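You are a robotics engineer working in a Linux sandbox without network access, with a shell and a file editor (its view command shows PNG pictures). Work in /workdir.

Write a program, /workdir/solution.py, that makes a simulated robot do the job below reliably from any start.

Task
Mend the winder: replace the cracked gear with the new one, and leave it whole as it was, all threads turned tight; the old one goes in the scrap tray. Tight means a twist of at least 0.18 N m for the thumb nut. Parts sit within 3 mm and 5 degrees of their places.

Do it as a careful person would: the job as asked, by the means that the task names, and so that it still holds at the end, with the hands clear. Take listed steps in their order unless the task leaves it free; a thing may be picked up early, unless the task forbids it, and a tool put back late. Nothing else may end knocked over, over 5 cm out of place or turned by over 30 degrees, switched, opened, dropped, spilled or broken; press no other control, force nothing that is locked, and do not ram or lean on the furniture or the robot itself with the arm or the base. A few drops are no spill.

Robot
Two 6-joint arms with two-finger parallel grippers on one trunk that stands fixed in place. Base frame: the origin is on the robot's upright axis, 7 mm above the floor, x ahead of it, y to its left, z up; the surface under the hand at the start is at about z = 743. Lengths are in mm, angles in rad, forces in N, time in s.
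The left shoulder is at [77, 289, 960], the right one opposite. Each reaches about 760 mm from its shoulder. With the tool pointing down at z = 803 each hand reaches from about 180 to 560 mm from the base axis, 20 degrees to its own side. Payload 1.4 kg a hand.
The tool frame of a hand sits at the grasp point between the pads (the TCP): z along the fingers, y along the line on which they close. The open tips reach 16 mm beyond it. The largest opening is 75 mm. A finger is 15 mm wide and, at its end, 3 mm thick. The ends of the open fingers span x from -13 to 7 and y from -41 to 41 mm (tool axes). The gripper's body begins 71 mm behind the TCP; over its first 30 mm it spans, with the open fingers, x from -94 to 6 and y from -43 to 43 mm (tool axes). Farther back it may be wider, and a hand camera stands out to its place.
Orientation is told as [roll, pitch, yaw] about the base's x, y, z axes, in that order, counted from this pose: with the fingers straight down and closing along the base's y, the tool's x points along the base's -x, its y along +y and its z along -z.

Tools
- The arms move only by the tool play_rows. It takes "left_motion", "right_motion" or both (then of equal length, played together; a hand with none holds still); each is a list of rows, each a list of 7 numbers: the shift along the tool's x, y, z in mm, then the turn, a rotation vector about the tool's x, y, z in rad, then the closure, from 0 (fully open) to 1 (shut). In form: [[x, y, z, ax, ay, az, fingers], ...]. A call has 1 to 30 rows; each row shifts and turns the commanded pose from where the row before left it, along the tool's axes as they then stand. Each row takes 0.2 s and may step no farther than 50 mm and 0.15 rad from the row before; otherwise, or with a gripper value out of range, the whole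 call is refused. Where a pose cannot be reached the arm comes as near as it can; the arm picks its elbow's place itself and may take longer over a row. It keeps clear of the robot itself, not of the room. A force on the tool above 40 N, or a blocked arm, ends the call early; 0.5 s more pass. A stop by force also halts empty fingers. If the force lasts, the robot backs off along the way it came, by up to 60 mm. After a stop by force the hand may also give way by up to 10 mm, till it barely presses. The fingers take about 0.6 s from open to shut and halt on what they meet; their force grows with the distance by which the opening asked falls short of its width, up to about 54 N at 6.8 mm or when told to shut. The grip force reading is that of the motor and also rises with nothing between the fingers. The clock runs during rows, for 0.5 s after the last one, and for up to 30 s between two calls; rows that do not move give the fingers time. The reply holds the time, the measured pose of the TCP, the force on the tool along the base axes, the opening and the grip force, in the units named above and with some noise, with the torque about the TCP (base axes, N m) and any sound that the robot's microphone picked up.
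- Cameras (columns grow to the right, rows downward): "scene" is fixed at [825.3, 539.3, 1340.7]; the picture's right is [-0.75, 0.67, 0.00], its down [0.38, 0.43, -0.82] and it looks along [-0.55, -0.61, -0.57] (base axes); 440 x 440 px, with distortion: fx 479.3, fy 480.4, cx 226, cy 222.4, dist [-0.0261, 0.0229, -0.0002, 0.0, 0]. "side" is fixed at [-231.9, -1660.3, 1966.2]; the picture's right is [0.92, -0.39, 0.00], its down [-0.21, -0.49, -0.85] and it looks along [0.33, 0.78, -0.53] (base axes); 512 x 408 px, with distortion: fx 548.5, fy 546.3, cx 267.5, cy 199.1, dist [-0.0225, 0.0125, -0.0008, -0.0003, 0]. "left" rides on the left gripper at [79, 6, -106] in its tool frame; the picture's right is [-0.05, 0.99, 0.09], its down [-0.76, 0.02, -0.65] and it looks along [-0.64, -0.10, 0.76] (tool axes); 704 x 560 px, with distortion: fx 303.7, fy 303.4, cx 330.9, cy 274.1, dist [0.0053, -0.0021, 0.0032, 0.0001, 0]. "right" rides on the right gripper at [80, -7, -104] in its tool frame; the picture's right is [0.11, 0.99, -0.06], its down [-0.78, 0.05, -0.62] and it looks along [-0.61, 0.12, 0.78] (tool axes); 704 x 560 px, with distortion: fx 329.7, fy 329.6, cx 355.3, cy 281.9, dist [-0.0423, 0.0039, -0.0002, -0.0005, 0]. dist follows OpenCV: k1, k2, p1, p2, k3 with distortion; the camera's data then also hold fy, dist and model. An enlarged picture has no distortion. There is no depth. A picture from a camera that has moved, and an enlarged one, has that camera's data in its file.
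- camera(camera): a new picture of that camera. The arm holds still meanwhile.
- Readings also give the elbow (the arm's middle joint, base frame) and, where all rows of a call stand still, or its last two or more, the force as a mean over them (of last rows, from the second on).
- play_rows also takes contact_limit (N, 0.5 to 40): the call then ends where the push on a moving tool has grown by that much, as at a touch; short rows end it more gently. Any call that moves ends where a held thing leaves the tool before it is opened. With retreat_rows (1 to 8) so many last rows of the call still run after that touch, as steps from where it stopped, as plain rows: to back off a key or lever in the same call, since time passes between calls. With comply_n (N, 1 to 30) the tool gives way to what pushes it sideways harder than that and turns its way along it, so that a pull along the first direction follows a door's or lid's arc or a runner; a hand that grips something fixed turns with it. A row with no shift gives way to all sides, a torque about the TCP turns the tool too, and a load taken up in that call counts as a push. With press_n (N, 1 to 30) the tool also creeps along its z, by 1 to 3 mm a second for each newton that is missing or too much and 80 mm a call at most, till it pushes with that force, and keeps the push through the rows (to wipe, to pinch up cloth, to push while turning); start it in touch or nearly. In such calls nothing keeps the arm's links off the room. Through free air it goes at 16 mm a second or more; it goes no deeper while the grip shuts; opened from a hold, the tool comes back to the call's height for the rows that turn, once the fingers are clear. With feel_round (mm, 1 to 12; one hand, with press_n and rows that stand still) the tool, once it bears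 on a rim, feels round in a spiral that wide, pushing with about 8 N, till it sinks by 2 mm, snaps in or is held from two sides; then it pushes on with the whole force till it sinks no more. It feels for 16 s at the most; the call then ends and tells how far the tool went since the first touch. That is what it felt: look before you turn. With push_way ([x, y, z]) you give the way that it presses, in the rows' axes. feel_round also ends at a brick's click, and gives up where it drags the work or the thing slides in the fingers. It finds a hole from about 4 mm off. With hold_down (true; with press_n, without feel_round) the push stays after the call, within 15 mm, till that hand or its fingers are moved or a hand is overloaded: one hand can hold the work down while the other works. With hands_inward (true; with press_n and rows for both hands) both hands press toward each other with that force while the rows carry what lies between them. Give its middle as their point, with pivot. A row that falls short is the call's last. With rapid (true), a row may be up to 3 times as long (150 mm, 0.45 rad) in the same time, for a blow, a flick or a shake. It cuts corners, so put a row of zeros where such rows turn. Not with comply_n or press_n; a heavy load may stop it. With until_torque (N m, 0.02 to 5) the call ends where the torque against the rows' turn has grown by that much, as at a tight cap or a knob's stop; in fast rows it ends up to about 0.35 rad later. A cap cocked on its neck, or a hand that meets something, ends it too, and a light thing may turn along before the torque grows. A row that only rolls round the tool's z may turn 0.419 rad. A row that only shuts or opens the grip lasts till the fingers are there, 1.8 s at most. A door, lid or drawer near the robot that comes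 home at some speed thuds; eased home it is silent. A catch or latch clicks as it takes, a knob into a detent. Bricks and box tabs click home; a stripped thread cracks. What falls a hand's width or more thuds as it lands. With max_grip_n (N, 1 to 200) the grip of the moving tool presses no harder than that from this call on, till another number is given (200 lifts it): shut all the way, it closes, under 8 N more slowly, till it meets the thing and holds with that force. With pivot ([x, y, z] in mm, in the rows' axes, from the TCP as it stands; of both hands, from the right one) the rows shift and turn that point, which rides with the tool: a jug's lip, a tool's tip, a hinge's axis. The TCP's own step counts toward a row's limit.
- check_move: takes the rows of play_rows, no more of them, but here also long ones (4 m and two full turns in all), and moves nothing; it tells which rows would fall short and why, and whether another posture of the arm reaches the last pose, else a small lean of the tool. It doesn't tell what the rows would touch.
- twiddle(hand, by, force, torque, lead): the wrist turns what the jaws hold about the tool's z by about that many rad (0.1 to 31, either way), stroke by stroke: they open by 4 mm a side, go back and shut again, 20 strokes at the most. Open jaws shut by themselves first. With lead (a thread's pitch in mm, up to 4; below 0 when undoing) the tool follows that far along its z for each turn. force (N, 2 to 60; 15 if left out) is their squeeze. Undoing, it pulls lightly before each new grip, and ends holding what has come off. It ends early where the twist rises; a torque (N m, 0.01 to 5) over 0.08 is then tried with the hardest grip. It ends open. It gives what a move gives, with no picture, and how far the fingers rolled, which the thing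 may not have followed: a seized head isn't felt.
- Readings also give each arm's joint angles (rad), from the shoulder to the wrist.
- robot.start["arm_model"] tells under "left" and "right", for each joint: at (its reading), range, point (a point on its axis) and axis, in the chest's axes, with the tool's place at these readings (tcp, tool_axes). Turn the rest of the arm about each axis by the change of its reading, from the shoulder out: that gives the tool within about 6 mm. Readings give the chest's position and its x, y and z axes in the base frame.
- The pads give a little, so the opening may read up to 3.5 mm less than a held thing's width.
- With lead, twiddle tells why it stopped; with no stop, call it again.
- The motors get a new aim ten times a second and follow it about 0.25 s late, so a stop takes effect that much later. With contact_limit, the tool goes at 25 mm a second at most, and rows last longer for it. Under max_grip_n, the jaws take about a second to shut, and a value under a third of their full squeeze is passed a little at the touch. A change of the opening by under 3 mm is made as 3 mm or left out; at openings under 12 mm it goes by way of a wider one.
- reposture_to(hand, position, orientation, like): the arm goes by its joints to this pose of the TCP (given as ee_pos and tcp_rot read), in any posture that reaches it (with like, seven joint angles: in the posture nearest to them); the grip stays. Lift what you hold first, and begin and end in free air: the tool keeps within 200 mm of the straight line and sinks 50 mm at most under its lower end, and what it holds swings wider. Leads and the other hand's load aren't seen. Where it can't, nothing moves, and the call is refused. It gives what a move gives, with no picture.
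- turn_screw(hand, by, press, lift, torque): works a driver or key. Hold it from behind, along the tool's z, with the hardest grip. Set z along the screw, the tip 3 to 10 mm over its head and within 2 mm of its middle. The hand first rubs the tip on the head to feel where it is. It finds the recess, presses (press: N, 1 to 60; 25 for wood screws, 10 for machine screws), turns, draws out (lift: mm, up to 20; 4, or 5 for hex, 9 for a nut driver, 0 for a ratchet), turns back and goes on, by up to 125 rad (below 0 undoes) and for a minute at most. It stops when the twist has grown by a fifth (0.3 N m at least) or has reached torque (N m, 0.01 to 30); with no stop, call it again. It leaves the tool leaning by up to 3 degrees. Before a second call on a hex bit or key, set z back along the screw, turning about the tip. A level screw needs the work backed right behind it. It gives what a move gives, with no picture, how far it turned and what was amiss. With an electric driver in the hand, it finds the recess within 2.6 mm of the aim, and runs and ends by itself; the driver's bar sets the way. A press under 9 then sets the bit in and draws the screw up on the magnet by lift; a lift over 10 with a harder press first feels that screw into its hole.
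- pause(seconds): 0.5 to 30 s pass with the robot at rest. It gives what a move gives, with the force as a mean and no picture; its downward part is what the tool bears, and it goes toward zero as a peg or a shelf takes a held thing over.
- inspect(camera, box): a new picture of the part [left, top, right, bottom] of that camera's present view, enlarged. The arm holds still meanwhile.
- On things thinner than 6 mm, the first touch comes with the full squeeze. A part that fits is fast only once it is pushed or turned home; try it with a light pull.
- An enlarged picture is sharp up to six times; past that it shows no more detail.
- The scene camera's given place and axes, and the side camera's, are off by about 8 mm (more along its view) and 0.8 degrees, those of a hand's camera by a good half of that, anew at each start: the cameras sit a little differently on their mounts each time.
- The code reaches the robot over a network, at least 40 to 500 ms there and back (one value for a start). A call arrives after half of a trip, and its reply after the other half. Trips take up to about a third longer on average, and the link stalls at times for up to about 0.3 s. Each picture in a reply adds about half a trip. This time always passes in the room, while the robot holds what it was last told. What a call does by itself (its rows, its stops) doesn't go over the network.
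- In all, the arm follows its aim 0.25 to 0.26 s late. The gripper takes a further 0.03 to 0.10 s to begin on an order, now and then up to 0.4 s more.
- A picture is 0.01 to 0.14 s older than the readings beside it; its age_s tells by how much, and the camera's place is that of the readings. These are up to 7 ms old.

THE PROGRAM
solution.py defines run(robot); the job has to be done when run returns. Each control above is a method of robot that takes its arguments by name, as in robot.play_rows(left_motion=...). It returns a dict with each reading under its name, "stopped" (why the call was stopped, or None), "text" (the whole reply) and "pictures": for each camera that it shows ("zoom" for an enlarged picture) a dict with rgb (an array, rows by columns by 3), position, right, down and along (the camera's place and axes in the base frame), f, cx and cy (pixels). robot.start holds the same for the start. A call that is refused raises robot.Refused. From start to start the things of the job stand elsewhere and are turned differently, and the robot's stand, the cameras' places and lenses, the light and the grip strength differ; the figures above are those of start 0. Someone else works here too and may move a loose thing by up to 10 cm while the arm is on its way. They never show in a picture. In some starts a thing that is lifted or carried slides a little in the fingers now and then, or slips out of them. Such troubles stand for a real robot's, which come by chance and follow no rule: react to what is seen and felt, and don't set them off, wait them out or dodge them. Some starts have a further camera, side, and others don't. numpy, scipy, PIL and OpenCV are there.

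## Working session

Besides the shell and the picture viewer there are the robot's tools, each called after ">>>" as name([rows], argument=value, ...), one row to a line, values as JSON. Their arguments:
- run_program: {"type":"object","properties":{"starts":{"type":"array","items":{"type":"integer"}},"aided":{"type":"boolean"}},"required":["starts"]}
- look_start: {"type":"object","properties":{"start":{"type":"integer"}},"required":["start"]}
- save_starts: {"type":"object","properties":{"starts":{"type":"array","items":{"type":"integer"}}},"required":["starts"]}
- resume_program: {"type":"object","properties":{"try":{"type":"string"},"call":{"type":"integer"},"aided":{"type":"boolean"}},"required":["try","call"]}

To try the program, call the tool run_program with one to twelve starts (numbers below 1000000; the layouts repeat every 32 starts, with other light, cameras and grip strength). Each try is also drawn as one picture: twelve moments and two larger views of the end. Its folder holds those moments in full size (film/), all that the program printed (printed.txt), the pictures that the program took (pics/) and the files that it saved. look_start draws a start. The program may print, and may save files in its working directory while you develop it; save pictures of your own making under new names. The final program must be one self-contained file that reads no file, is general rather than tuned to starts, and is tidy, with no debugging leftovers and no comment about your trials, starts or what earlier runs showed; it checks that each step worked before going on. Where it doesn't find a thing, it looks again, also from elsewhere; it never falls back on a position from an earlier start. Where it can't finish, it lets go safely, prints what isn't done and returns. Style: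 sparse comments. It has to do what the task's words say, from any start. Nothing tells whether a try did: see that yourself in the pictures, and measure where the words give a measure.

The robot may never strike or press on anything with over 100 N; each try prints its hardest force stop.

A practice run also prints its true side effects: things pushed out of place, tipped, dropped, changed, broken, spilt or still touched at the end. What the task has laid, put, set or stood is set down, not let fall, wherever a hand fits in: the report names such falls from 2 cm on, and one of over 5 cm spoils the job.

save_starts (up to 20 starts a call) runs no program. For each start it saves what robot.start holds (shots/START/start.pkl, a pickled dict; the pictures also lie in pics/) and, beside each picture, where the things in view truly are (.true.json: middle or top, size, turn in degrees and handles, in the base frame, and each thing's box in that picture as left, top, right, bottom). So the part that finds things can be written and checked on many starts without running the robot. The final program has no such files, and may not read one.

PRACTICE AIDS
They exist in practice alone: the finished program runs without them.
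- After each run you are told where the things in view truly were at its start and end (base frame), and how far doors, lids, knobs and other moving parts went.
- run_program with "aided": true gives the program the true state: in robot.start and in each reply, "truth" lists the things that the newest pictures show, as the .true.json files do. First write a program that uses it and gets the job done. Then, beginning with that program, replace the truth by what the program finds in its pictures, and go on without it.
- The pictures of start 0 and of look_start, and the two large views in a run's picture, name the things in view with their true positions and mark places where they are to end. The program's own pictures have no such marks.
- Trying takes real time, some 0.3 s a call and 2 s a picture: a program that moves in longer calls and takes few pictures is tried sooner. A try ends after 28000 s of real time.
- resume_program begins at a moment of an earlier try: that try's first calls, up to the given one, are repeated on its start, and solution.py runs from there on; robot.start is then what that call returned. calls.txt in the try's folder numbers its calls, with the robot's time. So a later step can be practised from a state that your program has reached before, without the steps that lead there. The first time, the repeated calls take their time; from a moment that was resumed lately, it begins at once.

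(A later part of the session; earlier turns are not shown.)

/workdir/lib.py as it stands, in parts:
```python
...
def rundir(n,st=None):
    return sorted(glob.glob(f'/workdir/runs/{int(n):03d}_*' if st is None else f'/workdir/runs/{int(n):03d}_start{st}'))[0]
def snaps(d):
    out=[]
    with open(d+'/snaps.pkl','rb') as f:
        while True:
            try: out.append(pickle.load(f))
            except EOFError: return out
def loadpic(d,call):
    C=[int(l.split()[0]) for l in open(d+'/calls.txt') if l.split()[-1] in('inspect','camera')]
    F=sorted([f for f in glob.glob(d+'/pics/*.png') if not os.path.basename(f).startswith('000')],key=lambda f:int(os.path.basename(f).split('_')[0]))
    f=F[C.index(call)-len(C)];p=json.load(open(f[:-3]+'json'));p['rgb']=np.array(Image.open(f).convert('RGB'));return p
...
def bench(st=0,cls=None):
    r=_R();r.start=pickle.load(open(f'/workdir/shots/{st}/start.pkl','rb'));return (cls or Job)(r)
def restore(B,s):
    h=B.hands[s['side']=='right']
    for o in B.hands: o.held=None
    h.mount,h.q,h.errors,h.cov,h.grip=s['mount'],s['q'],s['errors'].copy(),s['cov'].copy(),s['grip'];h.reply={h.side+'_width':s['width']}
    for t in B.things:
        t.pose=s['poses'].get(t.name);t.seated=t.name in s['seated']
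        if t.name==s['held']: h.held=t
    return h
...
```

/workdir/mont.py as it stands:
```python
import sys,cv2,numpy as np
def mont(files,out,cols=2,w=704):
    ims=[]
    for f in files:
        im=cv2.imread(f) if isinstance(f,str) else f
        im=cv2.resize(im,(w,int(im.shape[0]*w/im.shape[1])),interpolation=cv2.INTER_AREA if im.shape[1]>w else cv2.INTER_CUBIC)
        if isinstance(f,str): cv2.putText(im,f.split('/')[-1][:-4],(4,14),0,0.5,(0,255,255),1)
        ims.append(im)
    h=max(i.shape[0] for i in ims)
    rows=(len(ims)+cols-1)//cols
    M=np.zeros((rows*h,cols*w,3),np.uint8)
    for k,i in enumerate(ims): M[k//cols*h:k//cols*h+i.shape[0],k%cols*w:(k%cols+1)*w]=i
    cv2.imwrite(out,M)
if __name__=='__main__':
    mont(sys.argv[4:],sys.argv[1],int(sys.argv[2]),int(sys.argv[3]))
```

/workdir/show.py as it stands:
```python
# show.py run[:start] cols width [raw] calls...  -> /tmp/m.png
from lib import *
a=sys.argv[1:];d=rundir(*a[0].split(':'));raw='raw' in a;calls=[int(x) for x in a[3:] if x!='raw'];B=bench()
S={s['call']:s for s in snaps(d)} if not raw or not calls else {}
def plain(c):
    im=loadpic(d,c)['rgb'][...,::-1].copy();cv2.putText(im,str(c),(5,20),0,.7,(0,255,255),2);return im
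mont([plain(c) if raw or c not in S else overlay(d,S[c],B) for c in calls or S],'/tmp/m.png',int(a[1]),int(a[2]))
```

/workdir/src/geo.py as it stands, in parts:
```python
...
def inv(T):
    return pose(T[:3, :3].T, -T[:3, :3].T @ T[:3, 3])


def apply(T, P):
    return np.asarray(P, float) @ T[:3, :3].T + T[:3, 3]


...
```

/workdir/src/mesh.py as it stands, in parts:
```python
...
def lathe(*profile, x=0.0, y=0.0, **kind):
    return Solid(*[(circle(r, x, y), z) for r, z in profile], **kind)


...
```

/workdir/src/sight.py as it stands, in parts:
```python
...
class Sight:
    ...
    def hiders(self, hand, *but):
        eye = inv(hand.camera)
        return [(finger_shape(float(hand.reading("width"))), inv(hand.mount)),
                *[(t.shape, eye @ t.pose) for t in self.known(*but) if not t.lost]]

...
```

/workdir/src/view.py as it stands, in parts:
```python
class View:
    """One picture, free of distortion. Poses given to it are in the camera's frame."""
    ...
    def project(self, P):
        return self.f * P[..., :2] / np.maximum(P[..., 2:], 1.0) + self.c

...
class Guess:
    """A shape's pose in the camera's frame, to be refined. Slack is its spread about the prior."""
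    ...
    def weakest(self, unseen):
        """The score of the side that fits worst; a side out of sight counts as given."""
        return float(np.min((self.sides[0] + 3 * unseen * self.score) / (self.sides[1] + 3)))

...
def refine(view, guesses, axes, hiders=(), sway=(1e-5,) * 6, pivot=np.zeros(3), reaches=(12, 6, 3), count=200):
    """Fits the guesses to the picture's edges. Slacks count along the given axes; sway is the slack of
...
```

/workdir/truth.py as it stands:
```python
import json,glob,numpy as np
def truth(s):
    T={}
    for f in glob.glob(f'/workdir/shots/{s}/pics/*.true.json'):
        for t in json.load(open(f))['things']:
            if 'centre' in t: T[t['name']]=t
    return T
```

```bash
cd /workdir && grep -n -i "nut" runs/016_start7/log.txt | cut -c1-220 | head -50; tail -20 runs/016_start7/log.txt | cut -c1-220; tail -8 runs/016_start3/log.txt | cut -c1-220
```

```text
37:[80] LOOK left thumb nut True W 0.72 [-1.3 1.3 -1.3 -0.4 0.6 -0.2] M 0.58 [0.2 0.1 -0.5 0.1 -0.6 1. ] [-102. -0. 41.] y0.0 t0.0 TRUE [-101 -1 41] y0 t0
38:[82] LOOK left thumb nut True W 0.71 [0.7 0.6 -0.1 -0.2 0.2 0. ] M 0.51 [-0.2 -0. -0.7 0.2 -0.3 1.2] [-102. -0. 41.] y0.0 t0.0 TRUE [-101 -1 41] y0 t0
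40:[84] LOOK left thumb nut True W 0.71 [-0.2 -0.3 -0.1 -0.1 0.1 -0.2] M 0.48 [-0.1 0. -0.6 0.2 -0.3 0.2] [-102. -0. 41.] y0.0 t0.0 TRUE [-101 -1 41] y0 t0
42:[86] LOOK left thumb nut True W 0.70 [0.9 0.6 0. -0.1 0.1 0.1] M 0.48 [-0.3 -0. -0.7 0.3 -0.3 0.9] [-102. -0. 41.] y0.0 t0.0 TRUE [-101 -1 41] y0 t0
45:[91] LOOK left thumb nut True W 0.75 [0. 0.5 -0.6 -0.2 0.1 0.1] M 0.55 [-0.5 -0.1 -0.9 0.2 -0.1 0.1] [-102.3 -0.4 40.7] y0.1 t0.2 TRUE [-101 -1 42] y-176 t0
46:[91] nut True [-0.5 -0.15 -0.29] hand [0.94 4.19 -4.01 0.68 0.17 0.09]
48:[96] LOOK left thumb nut True W 0.75 [0. 0.2 -0.2 -0.3 0.1 0. ] M 0.48 [-0.6 0.1 -0.4 0.2 0. -1.7] [-102.5 -0.3 41.2] y-1.7 t0.2 TRUE [-102 -1 43] y6 t0
49:[96] nut True [-0.56 0.06 0.22] hand [1.11 3.18 -4.38 0.57 0.08 1.71]
51:[101] LOOK left thumb nut True W 0.73 [0.4 0.1 -0.3 -0.2 0.1 0.1] M 0.51 [-0.7 0. -0. 0.2 0.1 -0.2] [-102.5 -0.4 41.8] y-0.2 t0.2 TRUE [-102 -1 43] y-172 t0
52:[101] nut True [-0.66 0.02 0.84] hand [0.89 4.08 -5.28 0.56 0.37 0.66]
54:[106] LOOK left thumb nut True W 0.73 [-0.7 -0.4 -0.2 -0.2 0.1 -0.2] M 0.48 [-0.5 0.2 0.1 0.2 0.1 -1.9] [-102.5 -0.2 42.6] y-1.9 t0.2 TRUE [-102 -1 44] y9 t0
55:[106] nut True [-0.51 0.17 1.56] hand [-0.23 2.44 -5.35 0.37 0.31 1.92]
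57:[111] LOOK left thumb nut False W 0.73 [0.2 -0.1 -0.4 -0.2 0.2 0. ] M 0.41 [-0.5 -0.1 -0.1 -0.2 -0.1 1.2] [-102. -0. 43.2] y0.0 t0.0 TRUE [-102 -1 45] y-170 t0
58:[111] nut False [0. 0. 2.19] hand [0.01 1.31 -4.96 0.37 0.44 -0.01]
60:[116] LOOK left thumb nut True W 0.73 [0.2 -0.2 0. -0.1 0.1 -0. ] M 0.47 [-0.6 -0.4 -0.5 -0.4 -0.1 1.3] [-102.2 -0.7 43.3] y1.3 t0.4 TRUE [-102 -1 45] y12 t0
61:[116] nut True [-0.64 -0.43 2.34] hand [1.31 3.26 -3.67 0.95 0.33 -1.29]
63:[121] LOOK left thumb nut True W 0.74 [-0.2 -0.2 -0.2 -0.2 0.2 0. ] M 0.50 [-0.5 -0.2 0.2 -0.3 -0.2 1.9] [-102.3 -0.5 44.2] y1.9 t0.4 TRUE [-102 -1 46] y-167 t0
64:[121] nut True [-0.5 -0.21 3.16] hand [0.04 2.36 -5.52 0.77 0.77 -1.87]
66:[126] LOOK left thumb nut True W 0.75 [0.4 0.5 0. -0.1 0.1 0.1] M 0.49 [-0.7 -0.3 -0.2 -0.2 -0.1 1.6] [-102.3 -0.7 44.6] y1.6 t0.3 TRUE [-102 -1 46] y14 t0
67:[126] nut True [-0.68 -0.31 3.59] hand [1.08 2.93 -4.32 0.85 0.43 -1.71]
69:[131] LOOK left thumb nut True W 0.75 [-0.1 -0.2 -0.2 -0.2 0. -0. ] M 0.53 [-0.5 -0.1 0.3 -0.2 -0.1 0.8] [-102.3 -0.4 45.5] y0.8 t0.2 TRUE [-102 -1 47] y-164 t0
70:[131] nut True [-0.5 -0.1 4.5] hand [0.61 2.91 -4.38 0.77 0.46 -0.94]
72:[136] LOOK left thumb nut True W 0.74 [0.2 0.2 -0.2 -0.1 0.1 0. ] M 0.50 [-0.4 0.1 0.2 -0.1 -0.2 0.6] [-102.3 -0.2 46.3] y0.6 t0.2 TRUE [-102 -1 48] y18 t0
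73:[136] nut True [-0.37 0.1 5.35] hand [0.72 2.15 -5.33 0.5 0.6 -0.89]
75:[141] LOOK left thumb nut True W 0.74 [0.3 0.1 0.1 -0.1 0. 0. ] M 0.48 [-0.4 0.1 0. 0. -0.1 0.5] [-102.4 -0.2 47. ] y0.5 t0.1 TRUE [-102 -1 48] y-160 t0
76:[141] nut True [-0.38 0.12 6.03] hand [0.78 3.5 -5.65 0.77 0.32 -0.72]
80:[146] LOOK left thumb nut True W 0.76 [0.7 -3.9 -0.1 0.6 -0.3 -0.1] M 0.56 [0.4 3.9 -0.7 0.7 -1. 2.9] [-102.8 1.7 61.7] y2.3 t1.5 TRUE [-103 -1 63] y22 t2
81:[146] CHECKPOINT nut off 399 392.7
82:[148] LOOK left thumb nut False M 0.45 [0.3 0.1 -0.1 0.2 -0.1 0.1] [-197.6 -16.2 21.8] y-45.5 t0.2 TRUE [-198 -19 23] y-26 t2
83:[149] LOOK left thumb nut True M 0.55 [0. 0.2 -0. 0.4 0.3 0.1] [-197.7 -16. 21.8] y-45.4 t0.7 TRUE [-198 -19 23] y-26 t2
85:[154] LOOK left thumb nut True M 0.53 [-3. -0.1 -1.1 -0.6 -0. 0.6] [-200.1 -19.8 -1.4] y-45.2 t0.6 TRUE [-200 -23 0] y-27 t0
86:[154] CHECKPOINT nut parked 418 409.4
[146] CHECKPOINT nut off 399 392.7
[148] LOOK left thumb nut False M 0.45 [0.3 0.1 -0.1 0.2 -0.1 0.1] [-197.6 -16.2 21.8] y-45.5 t0.2 TRUE [-198 -19 23] y-26 t2
[149] LOOK left thumb nut True M 0.55 [0. 0.2 -0. 0.4 0.3 0.1] [-197.7 -16. 21.8] y-45.4 t0.7 TRUE [-198 -19 23] y-26 t2
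[150] set down [0. 2.96 -0.3 0.18 0.14 -0.87]
[154] LOOK left thumb nut True M 0.53 [-3. -0.1 -1.1 -0.6 -0. 0.6] [-200.1 -19.8 -1.4] y-45.2 t0.6 TRUE [-200 -23 0] y-27 t0
[154] CHECKPOINT nut parked 418 409.4
[157] LOOK right bridge True W 0.76 [0. 0.6 0.2 -0.6 0.1 0. ] M 0.81 [0.2 -0.6 -0.7 0.1 -0.1 0.2] [0. 0. 33.] y0.0 t0.0 TRUE [1 -1 33] y1 t0
[159] LOOK right bridge True W 0.77 [0.9 -0.8 0.4 -0.3 0.1 -0.3] M 0.82 [0.5 -0.7 -0.6 0.1 -0.1 0.2] [0. 0. 33.] y0.0 t0.0 TRUE [1 -1 33] y1 t0
[159] reach miss [-1.05 0.96 -0.24 -0.02 0.16 0.17]
[161] lift 0 [-0.57 -0.33 -0.64 -0.02 -0.02 -0.01]
[162] LOOK right bridge True W 0.70 [-0.3 0. -0.8 -0. 0.1 0.1] M 0.76 [0.7 -0.7 -0.9 0.4 -0.4 0.2] [0.8 0.2 70.1] y0.3 t0.3 TRUE [0 0 71] y0 t0
[164] LOOK right bridge True M 0.82 [-0. -0. 0. 0.1 -0.3 -0.1] [273.5 -101.6 23.5] y-0.8 t0.5 TRUE [272 -100 24] y-1 t0
[165] set down [3.79 0.51 -1.11 0.18 -0.72 0.14]
[169] LOOK right bridge True M 0.87 [-0.7 -0.5 0.1 -0.2 -0.1 -0.2] [274.4 -98. -1. ] y-0.0 t0.2 TRUE [273 -96 0] y0 t0
[171] LOOK right cracked gear True W 0.73 [-0.1 0.7 0.3 0.1 -0. -0. ] M 0.55 [-0.3 0. 0.1 0. -0. 0. ] [55. 0. 20.] y0.1 t0.0 TRUE [54 3 20] y0 t0
[173] LOOK right cracked gear True W 0.68 [0.5 -1.1 -0.3 0. 0. -0.1] M 0.54 [-0.4 -0.1 0.2 0.1 -0. 0. ] [55. 0. 20.] y0.1 t0.0 TRUE [54 3 20] y0 t0
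[173] reach miss [-0.55 0.61 -0.81 0.03 -0.16 0.11]
[175] lift 0 [0.89 -0.27 -1.03 -0.08 0.07 -0.16]
[176] LOOK right cracked gear False W 0.70 [0.2 -0.5 -0.1 0.1 -0. -0.1] M 0.44 [-0.5 0.2 0.5 0. -0. 0.4] [54.5 -0.9 71.2] y0.2 t0.0 TRUE [54 3 72] y1 t0
[177] LOOK right cracked gear False W 0.77 [0.1 0.2 0.1 0. -0. 0. ] M 0.42 [-0.4 0.1 0.2 -0.3 0.6 0.4] [54.5 -0.7 71.2] y0.2 t0.1 TRUE [54 3 72] y1 t0
[64] LOOK right crank True W 0.67 [0.5 -0.8 -0.5 -0.1 0.1 0.1] M 0.56 [-1.1 0.8 0.2 -0.4 -0.1 0.3] [-26.9 -2. 65.8] y0.1 t0.6 TRUE [-27 -2 65] y0 t0
[66] LOOK right crank True M 0.62 [-0. 0.1 -0. 0.3 -0.1 0. ] [-185.8 -19.9 23.3] y-7.3 t0.9 TRUE [-184 -21 20] y-7 t1
[67] set down [1.68 3.75 2.13 0.89 -0.81 0.27]
[71] LOOK right crank True M 0.66 [0. 1.2 0.7 0.2 -0. 0.1] [-188.1 -16.8 2.8] y-7.1 t0.2 TRUE [-185 -18 0] y-7 t0
[71] CHECKPOINT crank off 112 132.9
[71] stroke left -1.6 1.6 0.2
[76] LOOK left thumb nut False W 0.74 [0.4 0.1 -1.4 -0.1 0.5 -0.1] M 0.36 [0.1 -0.2 -0.2 0. -0.4 -4.6] [-102. -0. 41.] y0.0 t0.0 TRUE [-102 0 41] y0 t0
[77] LOOK left thumb nut False W 0.74 [-0.1 -0. -0.1 -0.1 0.1 -0. ] M 0.40 [0.1 -0.1 -0.2 0.2 -0.4 0.1] [-102. -0. 41.] y0.0 t0.0 TRUE [-102 0 41] y0 t0
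```

```bash
cd /workdir && cat > exp/t_nut.py <<'E'
from lib import *
B=bench();ims=[]
for st,calls in ((7,(80,86,148,154)),(3,(76,)),(0,None),(14,None)):
    d=rundir(16,st);S=[s for s in snaps(d) if s['tag']=='thumb nut']
    S=[s for s in S if s['call'] in calls] if calls else S[:2]
    for s in S:
        v=View(loadpic(d,s['call']));eye=inv(s['camera']);T=eye@s['poses']['thumb nut']
        c=v.project(apply(T,(0,0,10)));r=int(22*v.f/T[2,3])
        im=cv2.getRectSubPix(v.rgb[...,::-1].copy(),(2*r,2*r),tuple(map(float,c)))
        im=cv2.resize(im,(400,400),interpolation=cv2.INTER_CUBIC)
        ims.append((255*(im/255.)**0.6).astype(np.uint8))
mont(ims,'/tmp/m.png',3,400)
E
./py exp/t_nut.py
```

```text
(no output)
```

View /tmp/m.png

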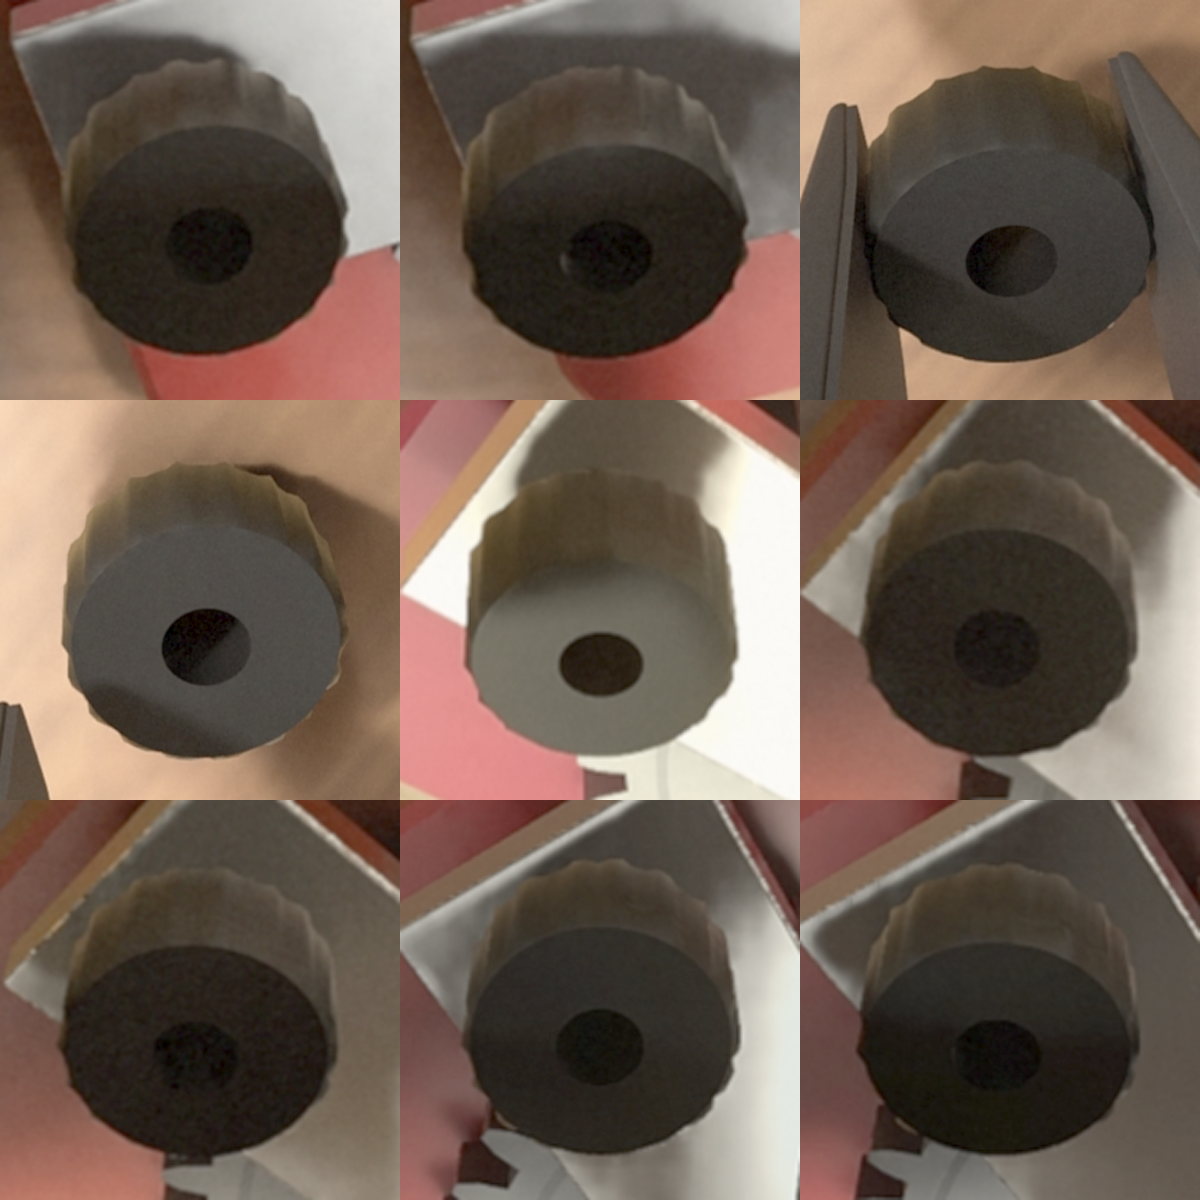

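```bash
cd /workdir && cat > exp/t_nut2.py <<'E'
from lib import *
from scipy.optimize import minimize
B=bench();data=[]
for st in (0,3,7,14):
    d=rundir(16,st)
    for s in snaps(d):
        t=s['truth'].get('thumb nut');b=s['truth'].get('wool winder base')
        if s['tag']!='thumb nut' or not t: continue
        h=restore(B,s);v=View(loadpic(d,s['call']));eye=inv(s['camera'])
        if t['tilt']>10: continue
        first='thumb nut' in s['seated']
        data.append((st,s['call'],v,eye,s['poses']['thumb nut'],B.hiders(h,B.nut,B.leaflet),first,t['foot_top_z'][0]-b['foot_top_z'][0],B.base.pose))
print(len(data),sum(x[6] for x in data))
def shape(p):
    rb,z0,z1,rt,rh,top=p
    return [lathe((8.8,0),(8.8,z0),tone=-1),lathe((rb,z0),(rb,z1),(rt,top),tone=-1,creased=False),lathe((rt,top)),lathe((rh,top))]
def fit(p,x,z=None):
    st,c,v,eye,T,hid,first,tz,W=x
    g=Guess(shape(p),eye@T,[2,2,z or(0.05 if first else 3),0.003 if first else .02,0.003 if first else .02,0.01])
    refine(v,[g],eye[:3,:3],hid);return g
sel=[x for x in data if x[6]]+[x for x in data if not x[6]][::6]
def cost(p): return -np.mean([fit(p,x).score for x in sel])
p=np.array([13.6,5,18.5,12.6,4.0,20.]);best=cost(p);print(best)
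for step in (0.6,0.3,0.15):
  for rep in range(2):
    for i in range(6):
        for sg in (1,-1):
            while True:
                q=p.copy();q[i]+=sg*step*(2 if i in(1,2) else 1 if i==5 else .5);c=cost(q)
                if c<best-1e-4:p,best=q,c
                else:break
  print(p,best)
for x in data[::3]:
    g=fit(p,x,3);P=inv(x[8])@inv(x[3])@g.pose
    print(x[0],x[1],x[6],round(g.score,2),round(g.weakest(1),2),P[:3,3],x[7])
E
time ./py exp/t_nut2.py
```

```text
62 12
-0.5421089121725912
[13.6  8.6 18.5 12.9  4.3 20. ] -0.7027254446851021
[13.75  8.6  18.5  13.05  4.3  20.  ] -0.7189904879427432
[13.75  8.6  18.5  13.05  4.38 19.85] -0.7230950846275465
0 76 True 0.77 0.67 [-101.86   -0.15   40.78] 41.0
0 85 False 0.71 0.63 [-102.09   -0.23   41.78] 42.0
0 100 False 0.72 0.62 [-101.81   -0.17   43.48] 43.0
0 115 False 0.74 0.68 [-101.98   -0.36   45.51] 45.0
0 130 False 0.72 0.65 [-101.9    -0.24   47.3 ] 47.0
0 145 False 0.73 0.68 [-101.79   -0.26   48.31] 48.0
0 160 False 0.73 0.64 [-101.92    0.38   48.61] 48.0
0 172 False 0.65 0.48 [-404.47  110.4    19.92] 18.0
3 77 True 0.72 0.42 [-102.49    0.71   42.01] 41.0
7 84 True 0.73 0.6 [-102.12    0.12   40.95] 41.0
7 96 False 0.74 0.62 [-102.12    0.62   42.46] 43.0
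7 111 False 0.76 0.64 [-102.28    0.7    44.45] 45.0
7 126 False 0.71 0.57 [-102.28    0.6    46.15] 46.0
7 141 False 0.73 0.63 [-102.33    0.57   48.06] 48.0
7 149 False 0.7 0.55 [-200.36  -17.82   25.15] 23.0
14 80 True 0.74 0.6 [-101.9    -0.04   40.65] 41.0
14 92 False 0.69 0.56 [-102.19    0.21   42.18] 43.0
14 107 False 0.69 0.58 [-102.32    0.25   44.  ] 44.0
14 122 False 0.72 0.62 [-102.26    0.44   45.91] 46.0
14 137 False 0.71 0.65 [-102.75    0.54   48.19] 48.0
14 152 False 0.66 0.52 [-102.57    0.45   48.21] 48.0
real	0m35.294s
user	0m35.018s
sys	0m0.244s
```

```bash
cd /workdir && tail -16 runs/016_start0/log.txt | cut -c1-220; ls runs/016_start0 runs/016_start0/film; tail -14 runs/016_start0/calls.txt; ./py show.py 16:0 3 500 raw 170 172 177
```

```text
[157] turn 3.2 True [4.23 3.36 -0.02] -3.11 [-0.1 -0.08 -0.05] [-2.6 1.4 0.6]
[160] LOOK left thumb nut True W 0.73 [-2.2 -0.2 0.1 0.2 0.1 0.3] M 0.50 [-0.5 -1.6 -0.5 -0.2 -0.2 1. ] [-100.6 -0.9 46.2] y1.0 t0.3 TRUE [-102 1 48] y59 t0
[160] nut True [-0.53 -1.61 5.25] hand [-0.81 0.84 -0.1 0.13 0.63 -1.01]
[162] turn 3.2 True [3.65 2.54 -0.16] -3.11 [-0.04 -0.03 -0.05] [1.2 -0.9 -0.2]
[165] LOOK left thumb nut True W 0.75 [-1.4 -0.2 0. 0.1 0.2 -0. ] M 0.55 [-0.4 -1.6 -0.4 -0.1 -0.1 0.5] [-100.6 -0.8 46.4] y0.5 t0.1 TRUE [-102 1 48] y-119 t0
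[165] nut True [-0.44 -1.61 5.45] hand [0.43 1.45 -0.72 0.33 0.24 -0.96]
[167] turn 3.2 True [0.69 0.06 -0.12] -3.11 [-0.02 -0.02 -0.04] [-0.7 1.2 0. ]
[168] pull [0.18 0.39 10.58 0.03 0.06 -0.29]
[169] lift 0 [-1.19 0.42 0.83 -0.08 -0.24 0.46]
[170] LOOK left thumb nut True W 0.78 [-0.6 -1.2 0.5 -0.2 0.1 -0.1] M 0.45 [0.9 1.2 1. 1.1 -0.3 1.4] [-101.6 1.4 71.8] y0.6 t1.0 TRUE [-102 2 72] y61 t0
[170] CHECKPOINT nut off 464 454.2
[172] LOOK left thumb nut False M 0.44 [1. 0.1 -1.7 -1.1 0. -0.8] [-405. 111. 19.5] y-22.9 t0.9 TRUE [-403 111 18] y38 t2
[173] LOOK left thumb nut True M 0.52 [1. 0. -1.8 -1.2 0.1 0.1] [-404.8 112. 17.7] y-22.8 t1.1 TRUE [-403 111 18] y38 t2
[174] set down [6.03 -1.05 -0.98 -0.22 0.03 -1.26]
[178] LOOK left thumb nut False M 0.01 [6.6 -1. 0.2 0. -0. -0.8] [-397.5 113.6 -1. ] y-23.8 t0.0 TRUE [-407 136 -9] y4 t55
[179] LOOK left thumb nut False M 0.16 [12.8 20.7 -1.1 -0. 0.1 -3. ] [-397.5 113.6 -1. ] y-23.8 t0.0 TRUE [-407 136 -9] y4 t55
runs/016_start0:
calls.txt
ck_170.pkl
ck_40.pkl
ck_73.pkl
film
film.png
log.txt
pics
printed.txt
snaps.pkl
solution.py

runs/016_start0/film:
00_0s.png
01_24s.png
02_43s.png
03_68s.png
04_93s.png
05_123s.png
06_147s.png
07_189s.png
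08_249s.png
09_315s.png
10_373s.png
11_471s.png
166 443.0 s play_rows
167 449.7 s play_rows
168 452.0 s play_rows
169 454.2 s play_rows
170 454.4 s inspect
171 461.8 s play_rows
172 462.0 s inspect
173 462.3 s inspect
174 466.5 s play_rows
175 467.4 s play_rows
176 468.7 s play_rows
177 470.5 s play_rows
178 470.7 s inspect
179 471.0 s inspectTraceback (most recent call last):
  File "/workdir/show.py", line 7, in <module>
    mont([plain(c) if raw or c not in S else overlay(d,S[c],B) for c in calls or S],'/tmp/m.png',int(a[1]),int(a[2]))
          ~~~~~^^^
  File "/workdir/show.py", line 6, in plain
    im=loadpic(d,c)['rgb'][...,::-1].copy();cv2.putText(im,str(c),(5,20),0,.7,(0,255,255),2);return im
       ~~~~~~~^^^^^
  File "/workdir/lib.py", line 33, in loadpic
    f=F[C.index(call)-len(C)];p=json.load(open(f[:-3]+'json'));p['rgb']=np.array(Image.open(f).convert('RGB'));return p
        ~~~~~~~^^^^^^
ValueError: 177 is not in list
```

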